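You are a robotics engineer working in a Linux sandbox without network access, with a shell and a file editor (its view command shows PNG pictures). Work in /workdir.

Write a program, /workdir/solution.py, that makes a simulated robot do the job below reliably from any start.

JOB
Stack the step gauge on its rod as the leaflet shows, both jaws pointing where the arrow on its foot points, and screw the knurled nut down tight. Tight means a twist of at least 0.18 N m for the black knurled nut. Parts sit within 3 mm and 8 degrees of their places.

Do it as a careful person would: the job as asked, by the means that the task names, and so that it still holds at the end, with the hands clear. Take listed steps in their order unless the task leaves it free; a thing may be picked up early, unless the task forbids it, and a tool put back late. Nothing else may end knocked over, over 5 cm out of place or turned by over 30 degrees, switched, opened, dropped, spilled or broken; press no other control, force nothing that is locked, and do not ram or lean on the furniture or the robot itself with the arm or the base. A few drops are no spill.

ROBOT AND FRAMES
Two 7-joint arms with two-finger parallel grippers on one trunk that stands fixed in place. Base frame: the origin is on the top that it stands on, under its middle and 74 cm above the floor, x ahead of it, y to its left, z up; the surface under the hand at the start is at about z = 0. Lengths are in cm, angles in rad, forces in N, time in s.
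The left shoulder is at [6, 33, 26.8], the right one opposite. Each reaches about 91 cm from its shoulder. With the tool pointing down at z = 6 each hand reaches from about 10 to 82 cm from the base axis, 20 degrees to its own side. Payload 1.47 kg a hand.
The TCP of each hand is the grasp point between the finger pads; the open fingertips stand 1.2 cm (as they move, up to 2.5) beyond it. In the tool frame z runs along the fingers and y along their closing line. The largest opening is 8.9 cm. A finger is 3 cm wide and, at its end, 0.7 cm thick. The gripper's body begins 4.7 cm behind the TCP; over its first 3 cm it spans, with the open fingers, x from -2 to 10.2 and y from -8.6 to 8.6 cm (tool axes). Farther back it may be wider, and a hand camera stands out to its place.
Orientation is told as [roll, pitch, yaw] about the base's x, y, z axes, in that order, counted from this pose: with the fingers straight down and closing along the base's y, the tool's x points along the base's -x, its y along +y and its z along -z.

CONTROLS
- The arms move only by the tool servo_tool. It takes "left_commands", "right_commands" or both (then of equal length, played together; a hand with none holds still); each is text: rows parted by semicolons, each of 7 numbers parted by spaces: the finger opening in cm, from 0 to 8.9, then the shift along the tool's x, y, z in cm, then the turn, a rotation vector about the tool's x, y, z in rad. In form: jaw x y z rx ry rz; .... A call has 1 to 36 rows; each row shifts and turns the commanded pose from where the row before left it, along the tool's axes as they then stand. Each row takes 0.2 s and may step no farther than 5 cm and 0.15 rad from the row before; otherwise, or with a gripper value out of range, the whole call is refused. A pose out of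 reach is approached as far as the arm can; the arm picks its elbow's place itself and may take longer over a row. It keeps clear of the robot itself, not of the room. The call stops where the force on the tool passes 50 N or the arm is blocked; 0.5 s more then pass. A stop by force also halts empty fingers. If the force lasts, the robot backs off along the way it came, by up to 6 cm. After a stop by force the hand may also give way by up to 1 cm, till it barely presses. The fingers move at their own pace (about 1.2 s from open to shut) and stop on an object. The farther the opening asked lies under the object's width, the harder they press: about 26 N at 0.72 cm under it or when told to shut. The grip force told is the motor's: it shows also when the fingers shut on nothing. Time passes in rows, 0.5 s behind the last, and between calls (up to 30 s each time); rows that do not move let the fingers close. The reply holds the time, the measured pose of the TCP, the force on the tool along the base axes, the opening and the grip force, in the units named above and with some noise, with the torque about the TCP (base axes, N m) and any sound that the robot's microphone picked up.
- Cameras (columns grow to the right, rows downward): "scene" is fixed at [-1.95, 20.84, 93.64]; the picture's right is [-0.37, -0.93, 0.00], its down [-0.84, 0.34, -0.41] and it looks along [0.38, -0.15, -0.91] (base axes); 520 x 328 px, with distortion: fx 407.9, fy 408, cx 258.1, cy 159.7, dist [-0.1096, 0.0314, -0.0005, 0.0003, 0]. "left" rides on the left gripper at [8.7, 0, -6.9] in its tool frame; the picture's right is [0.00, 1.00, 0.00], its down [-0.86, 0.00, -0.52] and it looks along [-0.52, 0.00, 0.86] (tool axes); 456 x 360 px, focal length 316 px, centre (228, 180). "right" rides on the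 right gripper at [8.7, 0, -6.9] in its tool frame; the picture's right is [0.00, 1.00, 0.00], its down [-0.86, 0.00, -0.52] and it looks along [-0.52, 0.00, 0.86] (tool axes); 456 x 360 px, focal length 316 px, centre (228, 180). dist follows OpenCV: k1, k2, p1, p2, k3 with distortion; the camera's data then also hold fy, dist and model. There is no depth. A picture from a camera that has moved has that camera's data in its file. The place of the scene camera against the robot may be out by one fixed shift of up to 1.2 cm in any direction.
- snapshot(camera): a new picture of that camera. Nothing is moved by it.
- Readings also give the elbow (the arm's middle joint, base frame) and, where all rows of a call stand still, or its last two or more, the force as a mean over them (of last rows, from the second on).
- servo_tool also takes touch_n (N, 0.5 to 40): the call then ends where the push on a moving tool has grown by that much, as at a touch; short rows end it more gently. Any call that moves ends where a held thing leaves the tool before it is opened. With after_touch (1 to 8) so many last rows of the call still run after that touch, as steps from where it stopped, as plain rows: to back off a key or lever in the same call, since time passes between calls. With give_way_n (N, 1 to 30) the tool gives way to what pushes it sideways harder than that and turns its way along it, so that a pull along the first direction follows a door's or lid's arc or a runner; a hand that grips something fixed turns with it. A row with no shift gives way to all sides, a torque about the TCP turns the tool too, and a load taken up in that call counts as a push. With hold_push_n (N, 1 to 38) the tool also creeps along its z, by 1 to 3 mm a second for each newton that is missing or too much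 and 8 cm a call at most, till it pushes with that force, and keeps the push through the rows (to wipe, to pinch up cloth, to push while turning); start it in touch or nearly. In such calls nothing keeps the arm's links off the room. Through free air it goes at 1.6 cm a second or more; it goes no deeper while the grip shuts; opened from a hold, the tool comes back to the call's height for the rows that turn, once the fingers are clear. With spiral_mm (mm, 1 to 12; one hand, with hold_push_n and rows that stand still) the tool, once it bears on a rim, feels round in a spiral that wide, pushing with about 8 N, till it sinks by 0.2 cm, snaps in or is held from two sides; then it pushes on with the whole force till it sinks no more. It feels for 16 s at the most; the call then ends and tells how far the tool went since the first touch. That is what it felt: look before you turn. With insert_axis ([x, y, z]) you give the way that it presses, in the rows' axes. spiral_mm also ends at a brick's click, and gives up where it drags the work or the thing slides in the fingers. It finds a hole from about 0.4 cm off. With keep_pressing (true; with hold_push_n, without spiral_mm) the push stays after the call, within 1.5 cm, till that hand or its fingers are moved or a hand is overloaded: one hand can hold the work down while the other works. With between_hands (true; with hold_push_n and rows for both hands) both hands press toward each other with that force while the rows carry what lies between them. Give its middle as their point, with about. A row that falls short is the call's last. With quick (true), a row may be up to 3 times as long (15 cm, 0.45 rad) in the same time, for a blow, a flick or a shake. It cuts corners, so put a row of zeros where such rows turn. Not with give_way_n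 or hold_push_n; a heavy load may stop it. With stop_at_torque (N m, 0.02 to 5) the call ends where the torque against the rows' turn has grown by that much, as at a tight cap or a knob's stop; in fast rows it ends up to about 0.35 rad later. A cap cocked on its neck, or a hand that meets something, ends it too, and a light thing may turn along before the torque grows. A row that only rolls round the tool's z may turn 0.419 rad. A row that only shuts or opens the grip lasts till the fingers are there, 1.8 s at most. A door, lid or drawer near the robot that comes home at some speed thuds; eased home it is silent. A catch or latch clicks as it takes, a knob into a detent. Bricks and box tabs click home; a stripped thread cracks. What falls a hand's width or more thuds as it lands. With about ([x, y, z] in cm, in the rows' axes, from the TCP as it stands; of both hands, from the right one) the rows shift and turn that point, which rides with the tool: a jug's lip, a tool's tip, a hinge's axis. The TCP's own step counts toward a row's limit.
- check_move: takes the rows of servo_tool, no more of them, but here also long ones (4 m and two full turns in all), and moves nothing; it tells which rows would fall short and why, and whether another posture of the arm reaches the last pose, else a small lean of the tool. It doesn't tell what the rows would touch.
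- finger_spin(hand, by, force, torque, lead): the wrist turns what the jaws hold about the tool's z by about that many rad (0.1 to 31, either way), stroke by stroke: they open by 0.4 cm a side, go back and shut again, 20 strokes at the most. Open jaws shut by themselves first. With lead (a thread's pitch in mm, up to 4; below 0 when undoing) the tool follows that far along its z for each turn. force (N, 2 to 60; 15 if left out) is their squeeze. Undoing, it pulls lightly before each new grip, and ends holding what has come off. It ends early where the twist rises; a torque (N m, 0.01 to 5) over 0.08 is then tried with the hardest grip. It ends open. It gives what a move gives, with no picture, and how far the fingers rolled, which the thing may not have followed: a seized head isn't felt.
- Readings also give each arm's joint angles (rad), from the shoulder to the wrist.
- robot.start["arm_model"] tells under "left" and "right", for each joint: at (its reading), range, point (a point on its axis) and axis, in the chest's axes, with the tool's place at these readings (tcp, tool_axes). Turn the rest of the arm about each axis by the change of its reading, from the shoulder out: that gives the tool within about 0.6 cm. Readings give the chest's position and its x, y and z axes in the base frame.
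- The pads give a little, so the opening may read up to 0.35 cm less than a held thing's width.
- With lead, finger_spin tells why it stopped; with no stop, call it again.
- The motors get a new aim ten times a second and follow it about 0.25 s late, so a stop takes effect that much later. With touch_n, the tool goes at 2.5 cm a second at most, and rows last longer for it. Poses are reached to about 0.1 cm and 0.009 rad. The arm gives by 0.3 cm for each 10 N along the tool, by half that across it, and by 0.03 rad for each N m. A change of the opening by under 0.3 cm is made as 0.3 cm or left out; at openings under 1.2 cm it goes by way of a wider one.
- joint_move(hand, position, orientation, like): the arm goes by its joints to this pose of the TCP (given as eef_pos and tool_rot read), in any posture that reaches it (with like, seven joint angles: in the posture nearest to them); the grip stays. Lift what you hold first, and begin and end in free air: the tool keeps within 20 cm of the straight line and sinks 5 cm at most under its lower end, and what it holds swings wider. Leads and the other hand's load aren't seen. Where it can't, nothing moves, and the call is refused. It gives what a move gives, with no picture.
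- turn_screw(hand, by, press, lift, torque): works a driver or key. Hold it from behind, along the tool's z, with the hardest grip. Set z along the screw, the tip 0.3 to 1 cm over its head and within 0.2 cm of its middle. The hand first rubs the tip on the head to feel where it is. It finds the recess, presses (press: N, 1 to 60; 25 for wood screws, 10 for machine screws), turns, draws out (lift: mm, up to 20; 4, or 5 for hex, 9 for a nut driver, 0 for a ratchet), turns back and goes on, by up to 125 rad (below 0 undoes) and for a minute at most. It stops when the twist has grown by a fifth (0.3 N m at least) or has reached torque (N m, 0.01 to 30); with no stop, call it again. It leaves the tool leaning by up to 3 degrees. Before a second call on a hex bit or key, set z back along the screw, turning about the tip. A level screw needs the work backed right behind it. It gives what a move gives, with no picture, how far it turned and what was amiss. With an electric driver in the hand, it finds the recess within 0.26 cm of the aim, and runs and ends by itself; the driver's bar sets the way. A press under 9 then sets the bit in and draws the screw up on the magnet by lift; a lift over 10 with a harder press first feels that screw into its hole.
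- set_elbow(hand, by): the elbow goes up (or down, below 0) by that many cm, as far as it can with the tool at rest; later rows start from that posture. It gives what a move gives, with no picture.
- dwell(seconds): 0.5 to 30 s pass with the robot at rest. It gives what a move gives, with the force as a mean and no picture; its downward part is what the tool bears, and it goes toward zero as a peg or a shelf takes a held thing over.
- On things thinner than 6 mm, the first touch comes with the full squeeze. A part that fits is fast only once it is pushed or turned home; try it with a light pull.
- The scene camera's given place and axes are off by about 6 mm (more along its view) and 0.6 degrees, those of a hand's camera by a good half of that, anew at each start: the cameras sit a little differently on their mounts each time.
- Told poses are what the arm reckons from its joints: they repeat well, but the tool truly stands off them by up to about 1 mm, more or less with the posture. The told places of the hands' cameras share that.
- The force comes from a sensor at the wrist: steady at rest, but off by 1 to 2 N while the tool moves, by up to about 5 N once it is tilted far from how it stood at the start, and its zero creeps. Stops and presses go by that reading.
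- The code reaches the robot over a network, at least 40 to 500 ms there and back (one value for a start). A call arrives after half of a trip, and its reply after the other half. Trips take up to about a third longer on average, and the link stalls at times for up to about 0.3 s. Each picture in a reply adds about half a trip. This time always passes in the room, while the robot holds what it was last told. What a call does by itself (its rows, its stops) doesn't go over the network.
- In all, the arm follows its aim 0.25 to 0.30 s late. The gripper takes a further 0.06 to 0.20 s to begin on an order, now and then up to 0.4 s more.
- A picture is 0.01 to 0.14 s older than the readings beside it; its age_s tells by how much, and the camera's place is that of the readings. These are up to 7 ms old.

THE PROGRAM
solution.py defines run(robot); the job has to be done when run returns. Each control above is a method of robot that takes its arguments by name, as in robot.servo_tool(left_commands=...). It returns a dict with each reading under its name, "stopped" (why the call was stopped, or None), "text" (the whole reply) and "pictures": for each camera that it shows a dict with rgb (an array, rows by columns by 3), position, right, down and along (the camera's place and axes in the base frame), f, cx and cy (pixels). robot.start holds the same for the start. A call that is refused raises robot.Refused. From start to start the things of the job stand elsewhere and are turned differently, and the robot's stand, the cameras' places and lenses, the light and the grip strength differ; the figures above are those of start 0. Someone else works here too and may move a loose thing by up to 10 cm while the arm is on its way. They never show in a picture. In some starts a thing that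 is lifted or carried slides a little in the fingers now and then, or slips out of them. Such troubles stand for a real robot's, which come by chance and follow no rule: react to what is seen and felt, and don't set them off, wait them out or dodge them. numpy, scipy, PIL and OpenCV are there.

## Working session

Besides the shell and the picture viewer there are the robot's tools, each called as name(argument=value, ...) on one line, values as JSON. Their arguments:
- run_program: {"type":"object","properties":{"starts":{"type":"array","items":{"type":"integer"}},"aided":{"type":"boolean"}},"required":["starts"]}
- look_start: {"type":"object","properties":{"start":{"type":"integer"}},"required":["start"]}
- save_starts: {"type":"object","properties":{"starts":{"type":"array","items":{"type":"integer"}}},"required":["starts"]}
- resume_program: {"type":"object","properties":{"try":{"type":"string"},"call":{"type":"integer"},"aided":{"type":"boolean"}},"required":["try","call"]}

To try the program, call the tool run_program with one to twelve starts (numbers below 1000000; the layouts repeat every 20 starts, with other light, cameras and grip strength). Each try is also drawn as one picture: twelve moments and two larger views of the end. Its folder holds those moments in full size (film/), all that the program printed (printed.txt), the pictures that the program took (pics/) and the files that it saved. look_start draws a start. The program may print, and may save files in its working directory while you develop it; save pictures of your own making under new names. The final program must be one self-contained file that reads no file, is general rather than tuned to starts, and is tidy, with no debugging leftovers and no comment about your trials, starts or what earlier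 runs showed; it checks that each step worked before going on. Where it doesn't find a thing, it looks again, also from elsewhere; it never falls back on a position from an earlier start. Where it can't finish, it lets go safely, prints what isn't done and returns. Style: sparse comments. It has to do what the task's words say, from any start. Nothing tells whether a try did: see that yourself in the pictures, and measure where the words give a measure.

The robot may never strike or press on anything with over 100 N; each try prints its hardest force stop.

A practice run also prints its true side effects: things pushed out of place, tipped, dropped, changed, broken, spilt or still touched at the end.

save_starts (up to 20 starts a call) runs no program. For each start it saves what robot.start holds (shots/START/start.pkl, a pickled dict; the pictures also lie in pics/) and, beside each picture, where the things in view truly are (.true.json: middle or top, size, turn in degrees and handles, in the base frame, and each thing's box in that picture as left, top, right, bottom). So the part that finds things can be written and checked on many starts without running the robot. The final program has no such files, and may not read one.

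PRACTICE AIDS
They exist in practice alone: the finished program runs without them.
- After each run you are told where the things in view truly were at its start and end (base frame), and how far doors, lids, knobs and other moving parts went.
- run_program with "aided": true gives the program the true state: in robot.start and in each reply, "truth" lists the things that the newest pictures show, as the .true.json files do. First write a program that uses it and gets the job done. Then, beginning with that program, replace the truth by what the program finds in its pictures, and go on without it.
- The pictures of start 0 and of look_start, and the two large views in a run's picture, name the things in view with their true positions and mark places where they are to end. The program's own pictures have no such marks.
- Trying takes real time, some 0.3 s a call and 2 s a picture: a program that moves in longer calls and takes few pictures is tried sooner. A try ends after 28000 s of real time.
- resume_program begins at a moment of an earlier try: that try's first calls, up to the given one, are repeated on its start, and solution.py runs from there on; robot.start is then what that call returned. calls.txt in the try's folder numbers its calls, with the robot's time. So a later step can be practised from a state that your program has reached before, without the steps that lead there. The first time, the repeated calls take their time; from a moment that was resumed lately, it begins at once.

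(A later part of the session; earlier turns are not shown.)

```bash
cd /workdir; cat src/30_arm.py src/35_rig.py
```

```text
# The robot

def fingertip(opening):
    """How far the fingertips stand beyond the TCP."""
    return np.sqrt(5.5 ** 2 - (opening / 2 - 0.9) ** 2) - 2.99


def finger_boxes(opening, wider=0.0):
    """The fingers, with the room that they sweep as they open wider."""
    tip, y, out = fingertip(opening), opening / 2, (opening + wider) / 2
    spans = []
    for side in (1, -1):
        spans += [[-1.55, 1.55, side * y, side * (out + 0.72), tip - 4.0, tip],
                  [-1.0, 1.0, side * y, side * (out + 1.37), tip - 4.0, tip - 0.8],
                  [-1.6, 1.6, side * (y + 0.1), side * (out + 2.7), tip - 5.6, tip - 4.0],
                  [-1.0, 1.0, side * (y + 0.1), side * max(out + 4.2, 6.0), -8.0, tip - 5.2]]
    return Boxes.spanning(*spans)


def palm_boxes():
    body = Boxes.spanning([-2.4, 2.95, -5.0, 5.0, -6.0, -4.7], [-2.7, 2.95, -5.0, 5.0, -8.0, -6.0],
                          [-3.1, 3.1, -5.0, 5.0, -11.0, -8.0], [-3.8, 3.8, -4.8, 4.8, -18.0, -11.0],
                          [-5.8, -2.5, -1.9, 1.9, -11.8, -8.0])
    camera = Boxes([(9.1, 0, -8.0), (5.8, 0, -10.3)], [CAMERA_AXES, turn(-0.62 * Y)],
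                   [(1.8, 1.6, 1.2), (3.4, 0.7, 0.6)])
    return body + camera


PALM = palm_boxes()
LENS_WEIGHT = np.diag([2.0] * 3 + [4700.0] * 3)
TRUNK = Boxes.spanning([-9, 7, -5, 5, 0, 14], [-6, 3, -4, 4, 0, 110])
BASES = TRUNK + Boxes.spanning([-2, 13.2, 26, 40, 0, 2], [-2, 13.2, -40, -26, 0, 2])
TABLE_LAYER = Boxes.spanning([-20, 90, -90, 90, 0, 4.2])


def hand_boxes(opening, wider=0.0):
    return finger_boxes(opening, wider) + PALM


def clearance(boxes, p, R, obstacles, within=2.0):
    """For boxes that ride with each of the poses p, R: the least gap to the obstacles and the table."""
    p, R = np.reshape(p, (-1, 3)), np.reshape(R, (-1, 3, 3))
    out = []
    for k in range(0, len(p), 500):
        c = boxes.c @ np.swapaxes(R[k:k + 500], 1, 2) + p[k:k + 500, None]
        placed = Boxes(c, R[k:k + 500, None] @ boxes.R, np.tile(boxes.half, (len(c), 1)))
        low = placed.c[:, 2] - (np.abs(placed.R[:, 2]) * placed.half).sum(1)
        out.append(np.minimum(placed.gaps(obstacles, within), low).reshape(len(c), -1).min(1))
    return np.concatenate(out) if out else np.zeros(0)


class Arm:
    """Kinematics of one arm, and what it was last told."""

    def __init__(self, name, start):
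        model, chest = start["arm_model"][name], Pose(start["chest position"], np.array(start["chest axes"]).T)
        self.name, self.side = name, 1 if name == "left" else -1
        self.zero = np.array(model["at"])
        self.low, self.high = np.array(model["range"]).T
        self.points, self.axes = chest(model["point"]), unit(np.array(model["axis"]) @ chest.R.T)
        self.tool = chest @ Pose(model["tcp"], turn(turn_of(np.array(model["tool_axes"]).T)))
        self.opening, self.rest = 8.9, None
        self.held, self.grasp, self.looks, self.span, self.in_doubt = None, None, None, 0.0, False
        self.lens, self.lens_weight, self.offset = np.zeros(6), LENS_WEIGHT, np.zeros(3)
        self.read(start)
        self.aim = self.pose

    def read(self, reply):
        n = self.name
        self.pose = Pose(reply[n + "_eef_pos"] + self.offset, Rotation.from_euler("xyz", reply[n + "_tool_rot"]).as_matrix() @ TOOL_DOWN)
        self.q = np.array(reply[n + "_joint angles"])
        self.force, self.torque = np.array(reply[n + "_contact_force"]), np.array(reply[n + "_ft_torque"])
        self.width = reply[n + "_grip_width"]

    def forward(self, q):
        R, t, points, axes = np.eye(3), np.zeros(3), [], []
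        for p, a, step in zip(self.points, self.axes, turn(self.axes * (q - self.zero)[:, None])):
            points.append(R @ p + t)
            axes.append(R @ a)
            t, R = t + R @ (p - step @ p), R @ step
        return Pose(t, R) @ self.tool, np.array(points), np.array(axes)

    def inverse(self, goal, q, elbow=None, margin=0.08):
        """Joint angles for goal near q; with elbow given, the spare freedom seeks room to the joints' ends."""
        for i in range(60):
            pose, points, axes = self.forward(q)
            error = np.r_[(goal.p - pose.p) / 30, turn_of(goal.R @ pose.R.T)]
            J = np.r_[np.cross(axes, pose.p - points).T / 30, axes.T]
            back = J.T @ np.linalg.inv(J @ J.T + 1e-4 * np.eye(6))
            step = back @ error
            if elbow is not None and i < 45:
                wish = 0.8 * (np.maximum(self.low + 0.55 - q, 0) - np.maximum(q - self.high + 0.55, 0))
                wish[2] += 0.15 * (elbow - q[2])
                wish[3] -= 0.5 * max(0.0, q[3] - 2.75)
                wish[4] -= 0.05 * q[4]
                step += wish - back @ (J @ wish)
            q = np.clip(q + step / max(1, np.abs(step).max() / 0.4), self.low, self.high)
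            if np.abs(step).max() < 1e-3:
                break
        room = np.minimum(q - self.low, self.high - q)
        return q if np.abs(error).max() < 3e-3 and min(room.min(), room[6] / 2) >= margin else None

    def postures(self, goal):
        wrist = goal.p - 22 * goal.R[:, 2] - self.points[0]
        swing = -self.side * heading(wrist)
        for elbow in (0.0, -0.7, 0.7) if 18 < np.linalg.norm(wrist) < 73 else ():
            seed = np.array([swing - 0.7 * elbow, -0.4, elbow, 2.3, 0, 1.3, 0])
            twist = turn_of(goal.R @ self.forward(seed)[0].R.T) @ self.forward(seed)[2][6]
            for last in (twist, twist - np.sign(twist) * 2 * np.pi):
                if abs(last) < 4.2:
                    q = self.inverse(goal, np.r_[seed[:6], np.clip(last, -2.8, 2.8)], elbow)
                    if q is not None:
                        yield q

    def legs(self, start, end):
        """Stops on the joints' way to end, between which the tool keeps near a straight line."""
        p = np.array([self.forward(q)[0].p for q in np.linspace(start, end, 7)])
        if np.linalg.norm(p - np.linspace(p[0], p[-1], 7), axis=1).max() < 10 and p[:, 2].min() > p[::6, 2].min() - 2.5:
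            return [end]
        return self.legs(start, (start + end) / 2) + self.legs((start + end) / 2, end)

    def links(self, q):
        """Balls that cover the arm: column and upper arm first, then forearm and wrist."""
        tool, p, a = self.forward(q)
        forearm = p[4] + 20 * a[4] * np.sign(a[4] @ (p[3] - p[4]))
        lines = [(p[0] * [1, 1, 0], p[0], 5, 6.5), (p[0], p[2], 5, 6.5), (p[3], forearm, 4, 6.5),
                 (forearm, p[4], 5, 5.5), (p[4] - 2.5 * a[5], p[4] + 2.5 * a[5], 2, 5.5),
                 (tool.p - 24 * tool.R[:, 2], tool.p - 18 * tool.R[:, 2], 3, 4.8)]
        return (np.concatenate([np.linspace(u, v, n) for u, v, n, _ in lines]),
                np.concatenate([np.full(n, r) for _, _, n, r in lines]))

    @property
    def holding(self):
        return self.held is not None and self.width > self.opening + 0.25

    def feel_held(self):
        if not self.holding:
            part, self.held = self.held, None
            raise Slipped(f"the {part.name} has slipped out")

    def regrasp(self, seen):
        """Takes over the held part's pose as seen, except along the closing line, where the pads fix it."""
        self.grasp = seen.shifted(Y * (self.grasp.p[1] - seen.p[1]))

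    def boxes(self):
        if self.held:
            return hand_boxes(self.span) + self.held.solid.at(self.grasp)
        return hand_boxes(self.width)


CRUISE = 22.0
DRAWN_IN = ((-0.4, 2.5), (-0.5, 2.05))


def viewing_pose(target, azimuth, elevation, distance):
    """The tool pose whose camera looks at target."""
    R = turn(Z * azimuth) @ turn(Y * (elevation - rad(58.9))) @ TOOL_DOWN
    return Pose(target - R @ (distance * CAMERA_AXES[:, 2] + CAMERA_AT), R)


def viewpoints(arms, target, azimuth, elevation, distance, swings=(0, 0.25, -0.25, 0.5, -0.5, 0.8, -0.8)):
    """Cost, arm and tool pose for the wanted look at target and for others like it."""
    changes = itertools.product(swings, (0, 0.2, 0.4, -0.25, -0.45), (0, 4, 9, 15), enumerate(arms))
    return [(abs(swing) + 1.5 * abs(steeper) + 0.08 * farther + 1.2 * rank, arm,
             viewing_pose(target, azimuth + swing, elevation + steeper, distance + farther))
            for swing, steeper, farther, (rank, arm) in changes if elevation + steeper < 1.6]


class Rig:
    """Moves the arms, keeping them clear of each other and of what is known of the room."""

    def __init__(self, robot, obstacles):
        self.robot, self.obstacles = robot, obstacles
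        self.arms = [Arm(name, robot.start) for name in HANDS]
        self.parked, self.dead_ends = set(), []

    def other(self, arm):
        return self.arms[arm is self.arms[0]]

    def call(self, control, **arguments):
        reply = getattr(self.robot, control)(**arguments)
        for arm in self.arms:
            arm.read(reply)
        return reply

    def elbow_room(self, arm, q, boxes, room, other_q):
        """A measure, about in cm, of the room that links and hand have to the rest of the robot and to things."""
        balls, radii = arm.links(q)
        other, hand = self.other(arm), boxes.at(arm.forward(q)[0])
        far, far_radii = other.links(other_q)
        far_hand = other.boxes().at(other.forward(other_q)[0])
        gaps = [5 * (np.minimum(room.depth(balls[5:]), balls[5:, 2]) - radii[5:] - 0.8),
                hand.depth(balls[:9]) - radii[:9], hand.gaps(far_hand + TRUNK, 8), [12 * (3.35 - q[3])],
                np.linalg.norm(balls[-5:, None] - balls[:8], axis=2) - radii[-5:, None] - radii[:8] + 2.5,
                np.linalg.norm(balls[:, None] - far, axis=2) - radii[:, None] - far_radii - 4.0,
                hand.depth(far) - far_radii - 4.5, (far_hand + TRUNK).depth(balls[5:]) - radii[5:]]
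        return min(np.min(g) for g in gaps)

    def posture(self, arm, goal, boxes, rise=np.zeros(3), need=5.5):
        """Joint angles for goal shifted by rise, from which the tool can go straight to goal."""
        room, other_q = self.obstacles(), self.rest(self.other(arm))[1]
        for q in arm.postures(goal):
            for share in np.linspace(0, 1, 1 + int(np.ceil(np.linalg.norm(rise) / 7))):
                q = arm.inverse(goal.shifted(share * rise), q)
                if q is None or abs(q[2]) > 1.45 or self.elbow_room(arm, q, boxes, room, other_q) < need:
                    break
            else:
                return q
        return None

    def rest(self, arm):
        goal = Pose([24, arm.side * 60, 36], turn(Z * arm.side * 2.6) @ TOOL_DOWN)
        if arm.rest is None:
            arm.rest = next(arm.postures(goal))
        return goal, arm.rest

    def park(self, arm):
        if arm not in self.parked:
            self.follow(arm, *self.rest(arm))
            self.parked.add(arm)

    def risk(self, arm, start, end, room):
        """What it costs that the joints' way from start to end comes near things; infinite if too near."""
        boxes, other_q = arm.boxes(), self.other(arm).q
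        way = np.linspace(start, end, 3 + int(np.abs(end - start)[:6].max() / 0.03 + abs(end - start)[6] / 0.12))
        poses = [arm.forward(q)[0] for q in way]
        gaps = clearance(boxes, [t.p for t in poses], [t.R for t in poses], room, 3.0)
        ends = gaps[[0, -1]].min()
        if gaps.min() < min(1.5, ends - 0.2):
            return np.inf
        first, *between, last = [self.elbow_room(arm, q, boxes, room, other_q) for q in (start, *way[2:-1:4], end)]
        least = min(first, last, *between)
        if least < min(0.0, first - 1.0, last - 1.0):
            return np.inf
        squeezed = [min(first, last, ample) - min(least, ample) for ample in (5.0, 2.5)]
        return 1.5 * (ends - gaps.min()) + 0.5 * squeezed[0] + 3 * squeezed[1]

    def waypoints(self, arm, end):
        """Postures above where the arm is, above where it goes, nearer to its own side, and drawn in."""
        stops = []
        for q in (arm.q, end):
            pose = arm.forward(q)[0]
            homeward = 12 * unit(([36, arm.side * 33, 0] - pose.p) * [1, 1, 0])
            shifts = [(height - pose.p[2]) * Z for height in (CRUISE - 3, CRUISE + 1, 29, 37) if pose.p[2] < height - 1]
            shifts.append(homeward + max(0.0, CRUISE + 1 - pose.p[2]) * Z)
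            stops += [arm.inverse(pose.shifted(shift), q, margin=0) for shift in shifts]
        ends = [(-arm.side * heading(arm.forward(q)[1][5] - arm.points[0]), q[6]) for q in (arm.q, end)]
        for share, roll in itertools.product((0, 0.35, 0.65, 1), (ends[0][1], ends[1][1])):
            swing = (1 - share) * ends[0][0] + share * ends[1][0]
            stops += [np.array([swing, lift, 0, bend, 0, np.pi - lift - bend, roll]) for lift, bend in DRAWN_IN]
        return [q for q in stops if q is not None and all(np.abs(q - dead).max() > 0.1 for dead in self.dead_ends)]

    def route(self, arm, q):
        """The cheapest free way to the joint angles q through the waypoints. A long way keeps high."""
        room, stops = self.obstacles(), np.array([arm.q, q, *self.waypoints(arm, q)])
        p = np.array([arm.forward(stop)[0].p for stop in stops])
        apart, turned = np.linalg.norm((p[:, None] - p)[..., :2], axis=2), np.abs(stops[:, None] - stops)
        cost = 0.6 + np.linalg.norm(turned * [1, 1, 0.6, 1, 0.4, 0.6, 0.15], axis=2)
        low, far = np.minimum(p[:, None, 2], p[:, 2]), (apart > 14) | (turned[..., :6].max(2) > 0.8) & (apart > 1)
        cost += 3 * (far & (low < CRUISE))
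        cost[far & (low < CRUISE - 4)], checked = np.inf, set()
        while len(checked) < 120:
            total, before = csgraph.dijkstra(cost, indices=1, return_predecessors=True)
            if np.isinf(total[0]):
                break
            route = [0]
            while route[-1] != 1:
                route.append(before[route[-1]])
            way = next((way for way in zip(route, route[1:]) if way not in checked), None)
            if way is None:
                return stops[route[1:]]
            checked |= {way, way[::-1]}
            cost[way] = cost[way[::-1]] = cost[way] + self.risk(arm, *stops[list(way)], room)
        raise Unreachable(f"no free way for the {arm.name} arm")

    def follow(self, arm, goal, q):
        for _ in range(4):
            stops = self.route(arm, q)
            for k, stop in enumerate(stops, 1):
                if not self.reach(arm, goal if k == len(stops) else arm.forward(stop)[0], stop):
                    self.dead_ends.append(stop)
                    break
            else:
                return
            if k == len(stops) == 1:
                break
        raise Unreachable(f"the {arm.name} arm fell short")

    def reach(self, arm, goal, q):
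        """Goes by the joints to goal; where the robot refuses that, the tool is led along the same path."""
        try:
            for stop in arm.legs(arm.q, q)[:-1]:
                self.jump(arm, arm.forward(stop)[0], stop)
            self.jump(arm, goal, q)
        except self.robot.Refused:
            way = np.linspace(arm.q, q, 2 + int(np.abs(q - arm.q).max() / 0.3))[1:-1]
            arrived = all(self.slide(arm, pose, 3) for pose in [arm.forward(stop)[0] for stop in way] + [goal])
            if arm.held:
                arm.feel_held()
            return arrived
        return True

    def jump(self, arm, goal, q):
        angles = Rotation.from_matrix(goal.R @ TOOL_DOWN).as_euler("xyz")
        reply = self.call("joint_move", hand=arm.name, position=(goal.p - arm.offset).tolist(),
                          orientation=angles.tolist(), like=q.tolist())
        self.parked.discard(arm)
        arm.aim = goal
        if reply["stopped"] or np.linalg.norm(arm.pose.p - goal.p) > 0.6:
            arm.aim = arm.pose
            if arm.held:
                arm.feel_held()
            raise Trouble(f"the {arm.name} arm was stopped on its way: {reply['stopped']}")

    def travel(self, arm, goal, q):
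        self.park(self.other(arm))
        self.follow(arm, goal, q)

    def rows(self, arm, goal, step):
        shift, twist = goal.p - arm.aim.p, turn_of(arm.aim.R.T @ goal.R)
        n = int(np.clip(np.ceil(max(np.linalg.norm(shift) / step, np.linalg.norm(twist) / 0.1)), 1, 36))
        rows = [[arm.opening, *((arm.aim.R @ turn(twist * i / n)).T @ shift / n), *(twist / n)] for i in range(n)]
        return {arm.name + "_commands": "; ".join(" ".join(f"{v:.5f}" for v in row) for row in rows)}

    def slide(self, arm, goal, step=1.5, **options):
        """Moves the tool straight to goal; tells whether it got there."""
        self.parked.discard(arm)
        reply = self.call("servo_tool", **self.rows(arm, goal, step), **options)
        miss = goal.inverse() @ arm.pose
        arrived = not reply["stopped"] and np.linalg.norm(miss.p) < 0.6 and np.linalg.norm(turn_of(miss.R)) < 0.08
        arm.aim = goal if arrived else arm.pose
        return arrived

    def press(self, arm, goal):
        """Moves the tool a short way and returns the force at rest there."""
        self.call("servo_tool", **self.rows(arm, goal, 0.3))
        arm.aim = goal
        return arm.force

    def grip(self, arm, opening):
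        arm.opening = float(np.clip(opening, 0, 8.9))
        self.slide(arm, arm.aim)

    def picture(self, arm):
        """Takes a picture, and keeps the arm's readings in line with the place that is told for its camera."""
        view = View(self.robot.snapshot(camera=arm.name)["pictures"][arm.name], arm)
        drift = np.clip(view.tool.p - arm.pose.p, -0.2, 0.2) / 2
        arm.offset, arm.pose, arm.aim = arm.offset + drift, arm.pose.shifted(drift), arm.aim.shifted(drift)
        return view

    def look(self, options):
        """A picture from the cheapest viewpoint that a hand can get to, or None."""
        room, tries = self.obstacles() + TABLE_LAYER, 0
        for _, arm, goal in sorted(options, key=lambda option: option[0]):
            boxes = arm.boxes()
            q = self.posture(arm, goal, boxes, need=4.5) if clearance(boxes, goal.p, goal.R, room)[0] > 1.5 else None
            if q is not None and tries < 4:
                try:
                    self.travel(arm, goal, q)
                    return self.picture(arm)
                except Unreachable:
                    tries += 1
        return None
```

```bash
cd /workdir; cat src/40_plan.py
```

```text
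# Choosing grips. A grip is the pose of the tool in the part's frame.

LEAST_GAP = 0.14
RELEASE = 0.8
PICK_RISE = 6.0
ROD_RISE = 2.5
SHORTFALL = 0.2


def pitch(R):
    """The lean of the tool about its closing line, above zero with the camera on the upper side."""
    return np.arctan2(R[..., 2, 0], -R[..., 2, 2])


def lean_cost(lean):
    return np.where(lean > 0, 0.6, 1.6) * lean ** 2


def pinches(part, up):
    """Ways to close on a part: line, width, and the middle and half sides of the patch that the pads may bear on."""
    top, zero = part.height / 2, np.zeros(3)
    if part.form == "block":
        return [(X, 2.4, zero, top * Z, 1.2 * Y), (Y, 2.4, zero, top * Z, 1.2 * X),
                (Z, part.height, zero, 1.2 * X, 1.2 * Y)]
    if part.form == "jaw":
        return [(Y, 2.4, -X, top * Z, 2.2 * X), (X, 6.4, -2 * X, top * Z, 0.6 * Y), (Z, 1.0, -1.6 * X, Y, 2.8 * X)]
    level = turn(Z * (heading(up) + np.pi / 2))
    return [(level @ turn(Z * a) @ X, 2 * part.outline[0, 0], part.hub / 2 * Z, (top - part.hub / 2) * Z, zero)
            for a in np.arange(8) * np.pi / 8] + [(Z, part.height, zero, 0.65 * level @ Y, 0.65 * level @ X)]


def closing_lines(line, up, askew):
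    """The pinch's own line; or level ones near it, to which the closing fingers turn the part."""
    if abs(line @ up) > (0.8 if askew else 0.6):
        return []
    level = unit(line - up * (line @ up))
    lines = [turn(up * a) @ level for a in rad([0, 7, -7, 14, -14])] if askew else [line]
    return lines + [-y for y in lines]


def crowding(span, p, R, room, least=LEAST_GAP, ample=0.7):
    """Cost of the hand's nearness to things at these poses, infinite where it does not fit."""
    cost = np.full(len(p), np.inf)
    for w in np.unique(span):
        i = np.flatnonzero(span == w)
        i = i[clearance(hand_boxes(w, RELEASE), p[i], R[i], room, 0.2) > least]
        cost[i] = 3 * (ample - clearance(hand_boxes(w, RELEASE + 0.3), p[i] + 0.55 * Z, R[i], room, ample))
    return cost


class Grips:
    """Many grips on one part: tool poses, the part's width in them, the span that it needs before, and costs."""

    def __init__(self, part, p, R, width, span, cost):
        self.part = part
        self.p, self.R, self.width, self.span, self.cost = map(np.array, (p, R, width, span, cost))

    def __getitem__(self, i):
        return Grips(self.part, self.p[i], self.R[i], self.width[i], self.span[i], self.cost[i])


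def grips_on(thing, room, step, askew, spared):
    """All grips with which a hand fits round the part where it lies, opened less than usual by spared."""
    part, up = thing.kind, thing.pose.R[2]
    floor, rows = (part.corners @ up).min(), []
    grid = np.array(list(itertools.product(np.linspace(-0.9, 0.9, 10), np.linspace(-0.92, 0.92, 8))))
    sideways, heights = np.array(list(itertools.product(np.arange(-3.3, 3.31, step), (0.2, 0.4, 0.7, 1, 1.4, 1.8, 2.3)))).T
    for line, width, middle, u, v in pinches(part, up):
        area = 4 * np.linalg.norm(u) * (np.linalg.norm(v) or 0.8)
        patches = middle + grid @ [u, v] + np.array([line, -line])[:, None] * width / 2
        for y in closing_lines(line, up, askew):
            span = (round(max(width, np.ptp(patches @ y)), 1) if askew else width) - spared
            rising = unit(up - y * (y @ up))
            bulge = np.zeros(3) if v.any() else 0.3 * np.cross(y, Z)
            for z in turn(rad(np.arange(0, 360, 10))[:, None] * y) @ (up if askew else unit(u)):
                x = np.cross(y, z)
                lean = np.arctan2(x @ up, -z @ up)
                if not (abs(lean) < rad(25) if askew else rad(-36) < lean < rad(66)):
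                    continue
                tip = middle + sideways[:, None] * np.cross(y, rising)
                wanted = floor + heights + 1.55 * abs(x @ up) + width / 2 * abs(y @ up)
                tip = tip + ((wanted - tip @ up) / (rising @ up))[:, None] * rising
                across, along = ((patches @ axis)[:, None] - (tip @ axis)[:, None] for axis in (x, z))
                inside = (np.abs(across) < 1.45 - abs(bulge @ x)) & (along < -0.1 - abs(bulge @ z)) & (along > -3.6)
                hold = area * inside.mean(2).min(0)
                bearing = inside[0] @ (patches.mean(0)) / np.maximum(inside[0].sum(1), 1)[:, None]
                cost = 1.5 / np.maximum(hold, 0.1) + 0.3 * np.linalg.norm(bearing - 0.85 * part.middle, axis=1)
                cost += 0.15 * np.abs((middle - tip) @ x) + lean_cost(lean) + 4 * abs(y @ up)
                cost += 5 * np.linalg.norm(np.cross(y, line)) + 1.5 * (width > 5)
                rows += [(tip[i] - fingertip(width) * z, np.c_[x, y, z], width, span, cost[i])
                         for i in np.flatnonzero(hold > 0.55)]
    if not rows:
        return None
    grips = Grips(part, *zip(*rows))
    grips.cost += crowding(grips.span, thing.pose(grips.p), thing.pose.R @ grips.R, room)
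    return grips[np.isfinite(grips.cost)]


def mountings(grips, seat, room, held):
    """Cost, grip and tool pose for each way to bring the part to its seat; less room will do once it is held."""
    part = grips.part
    turns = seat.R @ part.symmetries[::2 if part.form == "round" else 1]
    i, k = np.mgrid[:len(grips.p), :len(turns)].reshape(2, -1)
    p, R = seat.p + (turns[k] @ grips.p[i, :, None])[..., 0], turns[k] @ grips.R[i]
    cost = grips.cost[i] + pitch(R) ** 2
    usable = (np.abs(R[:, 2, 1]) < 0.05) & (np.abs(pitch(R)) < rad(38)) & (grips.width[i] < 3)
    best = np.flatnonzero(usable)[np.argsort(cost[usable])][:8000]
    spare, least = (SHORTFALL * (part is not JAW), 0.02) if held else (0.0, LEAST_GAP)
    cost = cost[best] + crowding(grips.width[i[best]], p[best] + spare * Z, R[best], room, least, 0.35)
    return [(c, i[j], Pose(p[j], R[j])) for c, j in zip(cost, best) if np.isfinite(c)]


def layings(grips, loosely=False):
    """Cost, grip, tool pose and lie for each way to set the part down at the origin.

    The lie is 0 for upright, 1 for on its side and 2 for upside down. Set down aslant, a part tips onto its face."""
    part, options = grips.part, []
    for lean, width in itertools.product(rad(np.arange(-30, 61, 10)), np.unique(grips.width)):
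        R, i = TOOL_DOWN @ turn(lean * Y), np.flatnonzero(grips.width == width)
        lying = R @ np.swapaxes(grips.R[i], 1, 2)
        up = lying[:, 2]
        tilt = np.arccos(np.clip(up[:, 2] if part.hub else np.abs(up[:, 2]), -1, 1))
        lie = np.where(tilt < part.topple, 0, np.maximum(1, np.round(tilt / (np.pi / 2))))
        flank = {"block": np.abs(up[:, :2]).max(1), "jaw": np.abs(up[:, 1]), "round": np.sin(tilt)}[part.form]
        slant = np.where(lie == 1, np.arccos(np.minimum(flank, 1)), np.abs(tilt - lie * np.pi / 2))
        p = (lying @ (grips.p[i] - part.middle)[..., None])[..., 0]
        p[:, 2] -= (up @ (part.corners - part.middle).T).min(1)
        drop = np.maximum(0.2 + 20 - clearance(hand_boxes(width, RELEASE), 20 * Z, R, Boxes(), 30)[0] - p[:, 2], 0)
        cost = grips.cost[i] + lean_cost(lean) + np.where(lie == 0, 3, 9) * slant + 4 * drop
        usable = loosely | np.where(lie == 0, drop < 0.9, (drop < 0.2 + part.hub * 2) & (slant < 0.1 + part.hub / 2))
        options += [(cost[j], i[j], Pose(p[j] + drop[j] * Z, R), lie[j]) for j in np.flatnonzero(usable)]
    return options


def openness(points, things):
    """How much room there is around points on the table, and whether each lies well on a board."""
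    points = points * [1, 1, 0] + Z
    boards = solids([t for t in things if t.kind is BOARD])
    on_board = boards.grown([-3.5, -3.5, 0]).depth(points) < 0
    low = solids([t for t in things if isinstance(t.kind, Part)]).depth(points)
    high = (solids([t for t in things if t.kind in (FOOT, LEAFLET, BENCH)]) + BASES).depth(points)
    return np.minimum(np.minimum(low, 0.7 * high), np.where(on_board, 9, boards.depth(points) + 1)), on_board


def free_spots(near, arm, things, count=3):
    """Roomy places on the table or on a board for setting a part down."""
    grid = table_grid(np.arange(18, 56, 1.5), np.arange(-54, 55, 1.5), 0)
    free, on_board = openness(grid, things)
    reach = np.linalg.norm(grid[:, :2] - arm.points[0, :2], axis=1)
    merit = np.minimum(free, 8) - 0.05 * np.linalg.norm(grid - near, axis=1) - 0.3 * np.abs(reach - np.clip(reach, 38, 50))
    for _ in range(count):
        best = merit.argmax()
        yield grid[best] + BOARD_TOP * on_board[best] * Z
        merit[np.linalg.norm(grid - grid[best], axis=1) < 12] = -np.inf


def free_shifts(thing, others):
    """Straight ways along which a part can slide on what it lies on, those that end in the open first."""
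    floor = ground(others, thing.middle)
    walls = solids([t for t in others if t.kind is not BOARD or not floor]).grown([0, 0, -0.05]) + BASES
    shifts = np.array([d * turn(Z * a) @ X for d in (3, 5.5, 8) for a in np.arange(24) * np.pi / 12])
    ends = thing.middle + shifts
    merit = np.minimum(openness(ends, others)[0], 9) - 0.15 * np.linalg.norm(shifts, axis=1) + 0.6 * np.minimum(ends[:, 0], 22)
    for shift in shifts[np.argsort(-merit)]:
        way = np.linspace(0, 1, 9)[:, None] * shift
        gaps = [solids([Thing(thing.kind, thing.pose.shifted(step + 0.1 * Z))]).gaps(walls).min() for step in way]
        if (min(gaps) > min(gaps[0] - 0.05, 0.5)
                and all(ground(others, thing.middle + step + unit(shift)) >= floor for step in way)):
            yield shift


def rise_of(tool):
    """The way up from a grip, in the plane of the pads."""
    return PICK_RISE * unit(Z - tool.R[:, 1] * tool.R[2, 1])


def way_out_gap(boxes, tool, room):
    p = tool.p + np.linspace(0, 1, 9)[:, None] * rise_of(tool)
    return clearance(boxes, p, [tool.R] * len(p), room, 1.0).min()


class Target:
    """A tool pose for picking or placing, with the way up from it and the joint angles up there."""

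    def __init__(self, arm, tool, rise, q, mounts=False):
        self.arm, self.tool, self.rise, self.q, self.mounts = arm, tool, rise, q, mounts


class Planner:
    """Finds grips and places for one part among the other things; seat is its place on the rod.

    lies tells how the part lay each time that it was set down so far."""

    def __init__(self, rig, part, others, seat, lies):
        self.rig, self.part, self.others, self.seat = rig, part, others, seat
        self.worst_lie = lies[-1] - 1 if lies else 2
        self.spin = 2.0 * (len(lies) - len(set(lies)) + (lies[-1:] == [0]))
        self.room, self.postures, self.spots = solids(others) + BASES, {}, {}

    def target(self, arm, tool, boxes, rise, need, mounts=False):
        key = (arm, need, *np.round(tool.R.ravel() * 4), *np.round(tool.p / 5))
        if self.postures.get(key, True) is not None:
            self.postures[key] = self.rig.posture(arm, tool, boxes, rise, need)
        return None if self.postures[key] is None else Target(arm, tool, rise, self.postures[key], mounts)

    def options(self, grips, arms, held, loosely):
        """Grips with a use for them, the best first: onto the rod, else to a free place and nearer to upright."""
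        uses = [(cost + 3 + 6 * lie + 20 * (lie > self.worst_lie), i, tool, False)
                for cost, i, tool, lie in layings(grips, loosely)]
        uses += [] if loosely else [(*m, True) for m in mountings(grips, self.seat, self.room, held)]
        hands = [(0.7 * rank + extra, arm, need) for rank, arm in enumerate(arms) for extra, need in ((0, 5.5), (2.5, 2.0))]
        for k in np.argsort(np.array([u[0] for u in uses])[:, None] + [h[0] for h in hands], axis=None):
            yield *uses[k // len(hands)][1:], *hands[k % len(hands)][1:]

    def place(self, grip, tool, mounts, arm, need, near):
        boxes = hand_boxes(grip.width, RELEASE) + self.part.solid.at(Pose(grip.p, grip.R).inverse())
        if mounts:
            return self.target(arm, tool, boxes, Z * (ROD_TOP + ROD_RISE + self.part.height / 2 - self.seat.p[2]), need, True)
        if arm not in self.spots:
            self.spots[arm] = list(free_spots(near.p, arm, self.others))
        yaws = heading(near.R[:, 1]) - np.pi / 2 + self.spin + rad([0, 30, -30, 60, -60, 90, -90, 120, -120, 150, -150, 180])
        tools = [Pose(spot, turn(Z * yaw)) @ tool for spot in self.spots[arm] for yaw in yaws]
        gaps = clearance(boxes, [t.p + 0.8 * Z for t in tools], [t.R for t in tools], self.room)
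        targets = (self.target(arm, t, boxes, PICK_RISE * Z, need) for t, gap in zip(tools, gaps) if gap > 0.7)
        return next(filter(None, targets), None)

    def picks(self, thing, offered):
        """Grips that the robot can reach and use, each with its target, unlike those offered before."""
        arms = sorted(self.rig.arms, key=lambda arm: arm.side * (self.seat.p[1] - thing.pose.p[1]))
        for step, askew, spared in ((0.3, False, 0), (0.1, False, 0), (0.1, True, 0), (0.1, False, 0.35), (0.1, True, 0.35)):
            grips = grips_on(thing, self.room, step, askew, spared)
            for i, tool, mounts, arm, need in self.options(grips, arms, False, askew) if grips else ():
                grip = grips[i]
                pick = thing.pose @ Pose(grip.p, grip.R)
                key = (arm, *np.round(pick.R.ravel() * 2), *np.round(pick.p / 3))
                if key in offered:
                    continue
                target = self.target(arm, pick, hand_boxes(grip.span, 1.5), rise_of(pick), need)
                if (target and way_out_gap(hand_boxes(grip.span, RELEASE), pick, self.room) > LEAST_GAP
                        and self.place(grip, tool, mounts, arm, need, pick)):
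                    offered.add(key)
                    yield grip, target

    def places(self, arm, may_mount):
        """Targets for the part as it sits in the hand."""
        grip = arm.grasp.inverse()
        grips = Grips(self.part, [grip.p], [grip.R], [arm.span], [arm.span], [0.0])
        for loosely in (False, True):
            for _, tool, mounts, _, need in self.options(grips, [arm], True, loosely):
                target = (may_mount or not mounts) and self.place(grips[0], tool, mounts, arm, need, arm.pose)
                if target:
                    yield target

    def drags(self, thing):
        """Targets for the shut fingers on top of the part, each with a shift that draws it into the open."""
        top, boxes = np.array([*thing.middle[:2], thing.pose(self.part.corners)[:, 2].max()]), hand_boxes(0.0)
        for shift in itertools.islice(free_shifts(thing, self.others), 6):
            for lean, yaw in itertools.product(rad([25, 45, 60, 0]), np.arange(12) * np.pi / 6):
                R = turn(Z * yaw) @ TOOL_DOWN @ turn(lean * Y)
                tool = Pose(top - R @ [-1.4 * (lean > 0), 0, fingertip(0.0)], R)
                way = tool.p + 0.4 * Z + np.linspace(0, 1, 5)[:, None] * shift
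                if clearance(boxes, np.r_[way, way + 3 * Z, way + PICK_RISE * Z], [R] * 15, self.room).min() > 0.6:
                    for arm in sorted(self.rig.arms, key=lambda arm: -arm.side * top[1]):
                        target = self.target(arm, tool, boxes, PICK_RISE * Z, 2.0)
                        if target and self.rig.posture(arm, tool, boxes, shift, 2.0) is not None:
                            yield target, shift
```

```bash
cd /workdir; sed -n 1,290p src/50_job.py
```

```text
# The job

UNSEEN = Boxes.spanning([12, 70, -60, 60, 0, 16], [42, 80, -50, 50, 0, 27], [57, 99, -90, 90, 0, 90])
SQUEEZE = 0.8
ROD_TIP = ROD_TOP - 0.15
THREAD_START = 0.6
TORQUES = 7 * [0.27] + 7 * [0.22]  # a weak grip may slip short of the first
ON_PLATE = table_grid((-4.5, -1.5, 1.5, 4.5), (-2.8, 0, 2.8), PLATE_TOP)
SEARCH = sorted((np.array([0.32 * (i + j % 2 / 2), 0.28 * j, 0]) for i in range(-3, 4) for j in range(-2, 3)),
                key=lambda s: np.hypot(s[0], 1.5 * s[1]))[:17]


def ways_of(shifts, turns=()):
    return np.array([[*s, 0, 0, 0] for s in shifts] + [[0, 0, 0, *t] for t in turns], float).T


def nearest_likeness(part, R):
    """The rotation nearest to R that leaves the part looking the same."""
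    S = max(part.symmetries, key=lambda S: np.trace(S.T @ R))
    return S @ turn(Z * turn_of(S.T @ R) * (part.form == "round"))


def between_pads(part, grasp, width):
    """The part's pose in the tool once the closing pads have turned and centred it."""
    sideways, pivot = turn(X * np.pi / 2), (fingertip(width) - 0.5) * Z
    R = sideways.T @ laid_flat(part, sideways @ grasp.R) @ grasp.R.T if width < 5 else np.eye(3)
    grasp = Pose(pivot - R @ pivot, R) @ grasp
    return grasp.shifted(-Y * grasp(part.middle)[1])


def misplacement(thing, pose):
    """How far a part is from pose, and by what angle."""
    R = pose.R.T @ thing.pose.R
    return np.linalg.norm(thing.pose.p - pose.p), np.linalg.norm(turn_of(nearest_likeness(thing.kind, R).T @ R))


class Scene:
    """What is known of the table, and the looking that tells it."""

    def __init__(self, robot):
        self.rig = Rig(robot, lambda: solids(self.things()) if self.fixtures else UNSEEN)
        self.foot, self.foot_views, self.fixtures, self.loose, self.stacked, self.stale = None, [], [], [], 0, True
        self.first_lenses = [camera_offset(View(robot.start["pictures"][arm.name], arm)) for arm in self.rig.arms]

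    def seat(self, index):
        below = sum(part.height for part in STACK[:index])
        return self.foot.pose @ Pose([0, 0, STACK_BASE + below + STACK[index].height / 2])

    def stack(self):
        return [Thing(STACK[i], self.seat(i)) for i in range(self.stacked)]

    def things(self, but=None):
        return [t for t in self.fixtures + self.stack() + self.loose if t is not but]

    def arms_for(self, point):
        return sorted(self.rig.arms, key=lambda arm: -arm.side * point[1])

    def round_about(self, point, turns, elevation, distance):
        arms = self.arms_for(point)
        azimuth = heading(point - arms[0].points[0])
        views = (self.rig.look(viewpoints(arms, point, azimuth + arms[0].side * k, rad(elevation), distance)) for k in turns)
        return list(filter(None, views))

    def foot_pictures(self, arm):
        point, azimuth = self.foot.pose.p + 8 * Z, heading(self.foot.pose.R[:, 1])
        return list(filter(None, (self.rig.look(viewpoints([arm], point, azimuth + k, rad(52), 24)) for k in (-0.8, 0.8))))

    def find_fixtures(self):
        views = []
        for x, azimuth in ((34, 0.0), (30, 0.7), (38, -0.7)):
            for arm in self.rig.arms[::-1]:
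                options = viewpoints([arm], np.array([x, arm.side * 16, 0]), azimuth * arm.side, rad(78), 52)
                views += filter(None, [self.rig.look(options)])
            if len({view.arm for view in views}) < 2:
                continue
            foot = find_fixture(FOOT, views, np.arange(12, 48), np.arange(-26, 27), rad(np.arange(0, 360, 6)))
            leaflet = find_fixture(LEAFLET, views, np.arange(32, 58), np.arange(-28, 29), rad(np.arange(-110, -69, 2)))
            boards = find_boards(views, [foot, leaflet])
            _log('fixtures', [round(t.score, 1) for t in (foot, leaflet, *boards)])  #D
            if foot.score > 8 and leaflet.score > 20 and min(b.score for b in boards) > 0.6:
                self.foot, self.fixtures = foot, [foot, *boards, leaflet, Thing(BENCH, Pose(leaflet.pose(9.65 * Y)))]
                return views
        raise Missing("the foot, the leaflet and the boards were not all found")

    def survey(self, everywhere=False):
        """Finds the foot, the boards, the leaflet and the parts that are still to be stacked, and checks the cameras."""
        arms = self.rig.arms
        for arm, first in zip(arms, self.first_lenses):
            arm.lens, arm.lens_weight = first
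        self.loose, self.foot_views, feet = [], [], []
        views = self.find_fixtures()
        boards, cover = self.fixtures[1:3], hiders(self.stack())
        for arm, board in zip(self.arms_for(boards[0].pose.p), boards):
            views += self.round_about(board.pose.p + Z, (-0.8, 0.8, 2.35, -2.35), 66, 34)
            close = self.foot_pictures(arm)
            self.foot_views += close
            feet += [settled(self.foot, close, cover)] if close else []
        feet = [t.pose for t in feet if t.share > max(t.share for t in feet) - 0.25]
        if feet:
            self.foot.pose = Pose(np.mean([t.p for t in feet], 0), feet[0].R)
        for point in table_grid((20, 40), (42, 14, -14, -42), 1) if everywhere else ():
            views += self.round_about(point, (-0.8, 0.8), 66, 36)
        fit([self.foot, *boards], views + self.foot_views, (10, 8, 6, 4, 3, 2, 2), cover, arms)
        share = evidence(self.foot, self.foot_views or views, hiders(self.stack()))[1]
        _log('foot share %.2f' % share)  #D
        if share < 0.5:
            raise Missing("the foot was not seen clearly")
        wanted = STACK[self.stacked + any(arm.held for arm in arms):]
        self.loose = find_parts(wanted, views, self.things(), self.foot.pose(ON_PLATE) if everywhere else ())
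        fit([self.foot, *boards, *self.loose], views + self.foot_views, (2, 1.5), hiders(self.stack()), arms)
        self.stale = False
        _log('lens', [a.lens[:3] for a in self.rig.arms]); _cmp('survey', self.foot); _world(self)  #D
        for t in self.loose: _cmp('survey', t)  #D

    def locate(self, part):
        """The loose part of this kind that lies flattest; it is searched for if none is known."""
        for search in (None, False, True):
            if search is not None:
                self.survey(everywhere=search)
            known = [t for t in self.loose if t.kind is part]
            if known:
                return min(known, key=lambda t: t.tilt)
        raise Lost(f"the {part.name} was not found")

    def inspect(self, thing):
        """Looks at a loose part closely from two sides, corrects its pose and returns the pictures."""
        others, spot = self.things(thing), np.array([*thing.middle[:2], BOARD_TOP])
        arms, cover, views = self.arms_for(spot), hiders(others), []
        points, easy = thing.pose(thing.kind.edges[::3, :3]), heading(spot - arms[0].points[0]) + arms[0].side * 1.57
        options = [(cost + 6 * cover.hide(goal(CAMERA_AT), points).mean() + 0.4 * abs(abs(swing) - 0.8), arm, goal)
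                   for swing in np.arange(-7, 9) * np.pi / 8
                   for cost, arm, goal in viewpoints(arms, spot, easy + swing, rad(60), 17, [0])]
        while len(views) < 2 and (view := self.rig.look(options)):
            views.append(view)
            angles = [np.arccos(min(1.0, view.eye.R[:, 2] @ goal.R @ CAMERA_AXES[:, 2])) for _, _, goal in options]
            options = [(cost + 4 * max(0.0, 0.7 - angle), *rest) for (cost, *rest), angle in zip(options, angles) if angle > 0.35]
        if not views:
            raise Trouble(f"no camera gets near the {thing.kind.name}")
        rivals = {t.kind for t in self.loose if (t.kind is JAW) == (thing.kind is JAW)}
        readings = read_spot(spot, rivals, views, others, 7)
        best = max(readings.pop(thing.kind), refined(thing, views, others), key=lambda t: t.score)
        _cmp('inspect', best, len(views), {k.name[:5]: round(t.score, 1) for k, t in readings.items()})  #D
        if best.score < max([2.0] + [t.score - 1.5 for t in readings.values()]) or best.share < 0.42:
            raise Missing(f"the {thing.kind.name} is not where it was")
        if best.ways is FLAT:
            fit([best], views, (2, 1.5), cover, list({v.arm for v in views}))
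        thing.pose = best.pose
        return views

    def fit_held(self, kind, view, grasp, ways, reaches=(8, 6, 4, 3, 2, 1.5)):
        cover, thing = hiders(self.things()), Thing(kind, view.tool @ grasp, ways)
        fit([thing], [view], reaches, cover)
        thing.score, thing.share = evidence(thing, [view], cover)
        return thing

    def fit_slid(self, kind, view):
        """The best fit of a held part that may have slid and swung between the pads."""
        arm, axes = view.arm, view.tool.R.T
        pivot = Pose((fingertip(arm.span) - 0.5) * Z)
        starts = [(pivot @ Pose(R=turn(swing * Y)) @ pivot.inverse() @ arm.grasp).shifted(-slide * axes[:, 2])
                  for slide in (-0.3, 0, 0.4, 0.9) for swing in (0, 0.15, -0.15, 0.35, -0.35)]
        return max((self.fit_held(kind, view, grasp, ways_of(axes, [axes[1]]), (5, 4, 3, 2, 1.5)) for grasp in starts),
                   key=lambda t: t.score)

    def see_taken(self, arm, flat):
        """Measures how the part sits in the fingers that have just shut on it, and notes how it looks there."""
        view = self.rig.picture(arm)
        view.held, line = Boxes(), view.tool.R[:, 1]
        best = self.fit_held(arm.held, view, arm.grasp, ways_of([unit(np.cross(line, Z)), line]))
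        if not flat or best.share < 0.5:
            free = self.fit_slid(arm.held, view)
            best = free if free.score > best.score + 1.0 else best
        if best.share < 0.45:
            best = Thing(arm.held, view.tool @ arm.grasp)
        arm.regrasp(view.tool.inverse() @ best.pose)
        arm.looks = looks_of(best, view, view.tool @ arm.grasp)
        _cmp('taken', best, len(arm.looks.edges), frame=view.tool.R)  #D

    def see_held(self, arm):
        """Takes a picture, and follows the part if it has moved in the fingers."""
        arm.feel_held()
        view = self.rig.picture(arm)
        view.held = Boxes()
        still = self.fit_held(arm.looks, view, arm.grasp, FIXED, ()).share
        _log('DBG', 'still %.2f' % still)  #D
        arm.in_doubt = False
        if still < 0.72:
            marks = np.c_[arm.looks.edges[:, :-1], arm.looks.edges[:, -1] / 4]
            moved = self.fit_slid(Kind(arm.held.name, np.r_[arm.held.edges, marks], Boxes()), view)
            grasp = view.tool.inverse() @ moved.pose
            _log('DBG', 'moved %.2f %.2f' % (self.fit_held(arm.looks, view, grasp, FIXED, ()).share, moved.share))  #D
            if moved.share > 0.45 and self.fit_held(arm.looks, view, grasp, FIXED, ()).share > still + 0.05:
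                arm.regrasp(grasp)
                _log('SLID')  #D
            arm.in_doubt = still < 0.35 and moved.share <= 0.45
        _cmp('held', Thing(arm.held, view.tool @ arm.grasp), frame=view.tool.R)  #D
        view.held = arm.held.solid.at(view.tool @ arm.grasp)
        return view

    def see_foot(self, view):
        """Corrects the foot's place by a new picture, whose errors the part in the same hand shares."""
        cover = hiders(self.stack())
        now = settled(self.foot, [view], cover)
        _cmp('foot1', now, now.share, frame=view.tool.R)  #D
        if now.share < 0.55 or np.linalg.norm(now.pose(np.eye(3) * 3) - self.foot.pose(np.eye(3) * 3), axis=1).max() > 0.7:
            raise Missing("the foot is not where it was")
        self.foot_views = self.foot_views[:4] + [view]
        fit([self.foot], self.foot_views, (3, 2, 1.5), cover)
        self.foot.pose = Pose(0.4 * self.foot.pose.p + 0.6 * now.pose.p, now.pose.R)
        _cmp('foot', self.foot, frame=view.tool.R)  #D

    def sits(self, index, views, ways=FLAT, above=0.0):
        """Whether the pictures show a part of the stack in its place."""
        seat, stack = self.seat(index).shifted(above * Z), self.stack()
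        thing, cover = Thing(STACK[index], seat, ways), hiders([self.foot] + stack[:index] + stack[index + 1:])
        fit([thing], views, (5, 4, 3, 2, 1.5), cover)
        (shift, angle), share = misplacement(thing, seat), evidence(thing, views, cover)[1]
        _log('sits', STACK[index].name, '%.2f %.1f share %.2f' % (shift, np.degrees(angle), share), thing.pose.p - seat.p)  #D
        return share > 0.4 and shift < 0.35 and angle < rad(5)


class Job:
    """Handles the parts."""

    def __init__(self, robot):
        self.scene = Scene(robot)
        self.rig = self.scene.rig

    def open_wide(self, arm):
        room = self.rig.obstacles()
        fitting = [w for w in (8.9, 7, 5) if clearance(hand_boxes(w), arm.pose.p, arm.pose.R, room)[0] > 0.6]
        self.rig.grip(arm, max(fitting + [arm.opening]))

    def close_on(self, arm, tool, width, name):
        """Lowers the open hand to tool and shuts it on a part of that width; else takes it back."""
        rig, above, opening = self.rig, arm.aim, arm.opening
        if not rig.slide(arm, tool, 0.4, touch_n=4) and np.linalg.norm(arm.pose.p - tool.p) > 0.25:
            rig.slide(arm, above)
            raise Missing(f"the fingers met something on the way to the {name}")
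        rig.grip(arm, width - SQUEEZE)
        if not arm.opening + 0.25 < arm.width < width + 0.3:
            rig.grip(arm, opening)
            rig.slide(arm, above)
            raise Missing(f"the fingers missed the {name}")

    def pick(self, thing, views, grip, target):
        rig, arm, others = self.rig, target.arm, self.scene.things(thing)
        room = solids(others)
        extra = max([RELEASE] + [e for e in (1.3, 1.9) if way_out_gap(hand_boxes(grip.span, e), target.tool, room) > 0.4])
        rig.grip(arm, grip.span + extra)
        rig.travel(arm, target.tool.shifted(target.rise), target.q)
        view = rig.picture(arm)
        again = refined(thing, views + [view], others)
        glimpse = Thing(thing.kind, again.pose)
        fit([glimpse], [view], (4, 3, 2), hiders(others))
        score, share = evidence(glimpse, [view], hiders(others))
        _cmp('hover', again, '%.1f %.2f' % (score, share), glimpse.pose.p - again.pose.p)  #D
        if score < -0.3:
            raise Missing(f"the {thing.kind.name} is not where it was")
        tool = again.pose @ Pose(R=nearest_likeness(thing.kind, again.pose.R.T @ thing.pose.R)) @ Pose(grip.p, grip.R)
        rig.slide(arm, tool.shifted(target.rise))
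        self.close_on(arm, tool, grip.width, thing.kind.name)
        self.scene.loose.remove(thing)
        arm.held, arm.span = thing.kind, float(grip.width)
        grasp = Pose(grip.p, grip.R).inverse().shifted((tool.p - arm.pose.p) @ arm.pose.R)
        arm.grasp = between_pads(arm.held, grasp, arm.span)
        self.scene.see_taken(arm, again.ways is FLAT)
        rig.slide(arm, tool.shifted(target.rise), 1.0)

    def release(self, arm, above):
        self.rig.grip(arm, arm.span + RELEASE)
        arm.held = None
        self.rig.slide(arm, above, 1.2)

    def lay(self, arm, tool):
        """Sets the held part down by touch, with the tool at about this pose."""
        rig, part, fixtures = self.rig, arm.held, self.scene.fixtures
        self.scene.see_held(arm)
        low = tool.shifted(Z * (1.0 - clearance(arm.boxes(), tool.p, tool.R, Boxes(), 99)[0]
                                + ground(fixtures, (tool @ arm.grasp).p)))
        if rig.slide(arm, low, 0.5, touch_n=4):
            rig.slide(arm, low.shifted(-2.0 * Z), 0.07, touch_n=2.5)
        arm.feel_held()
        pose = arm.pose @ arm.grasp
        middle = pose(part.middle)
        self.scene.loose.append(Thing(part, standing(part, laid_flat(part, pose.R), middle, ground(fixtures, middle))))
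        self.release(arm, arm.aim.shifted(PICK_RISE * Z))
        self.open_wide(arm)
```

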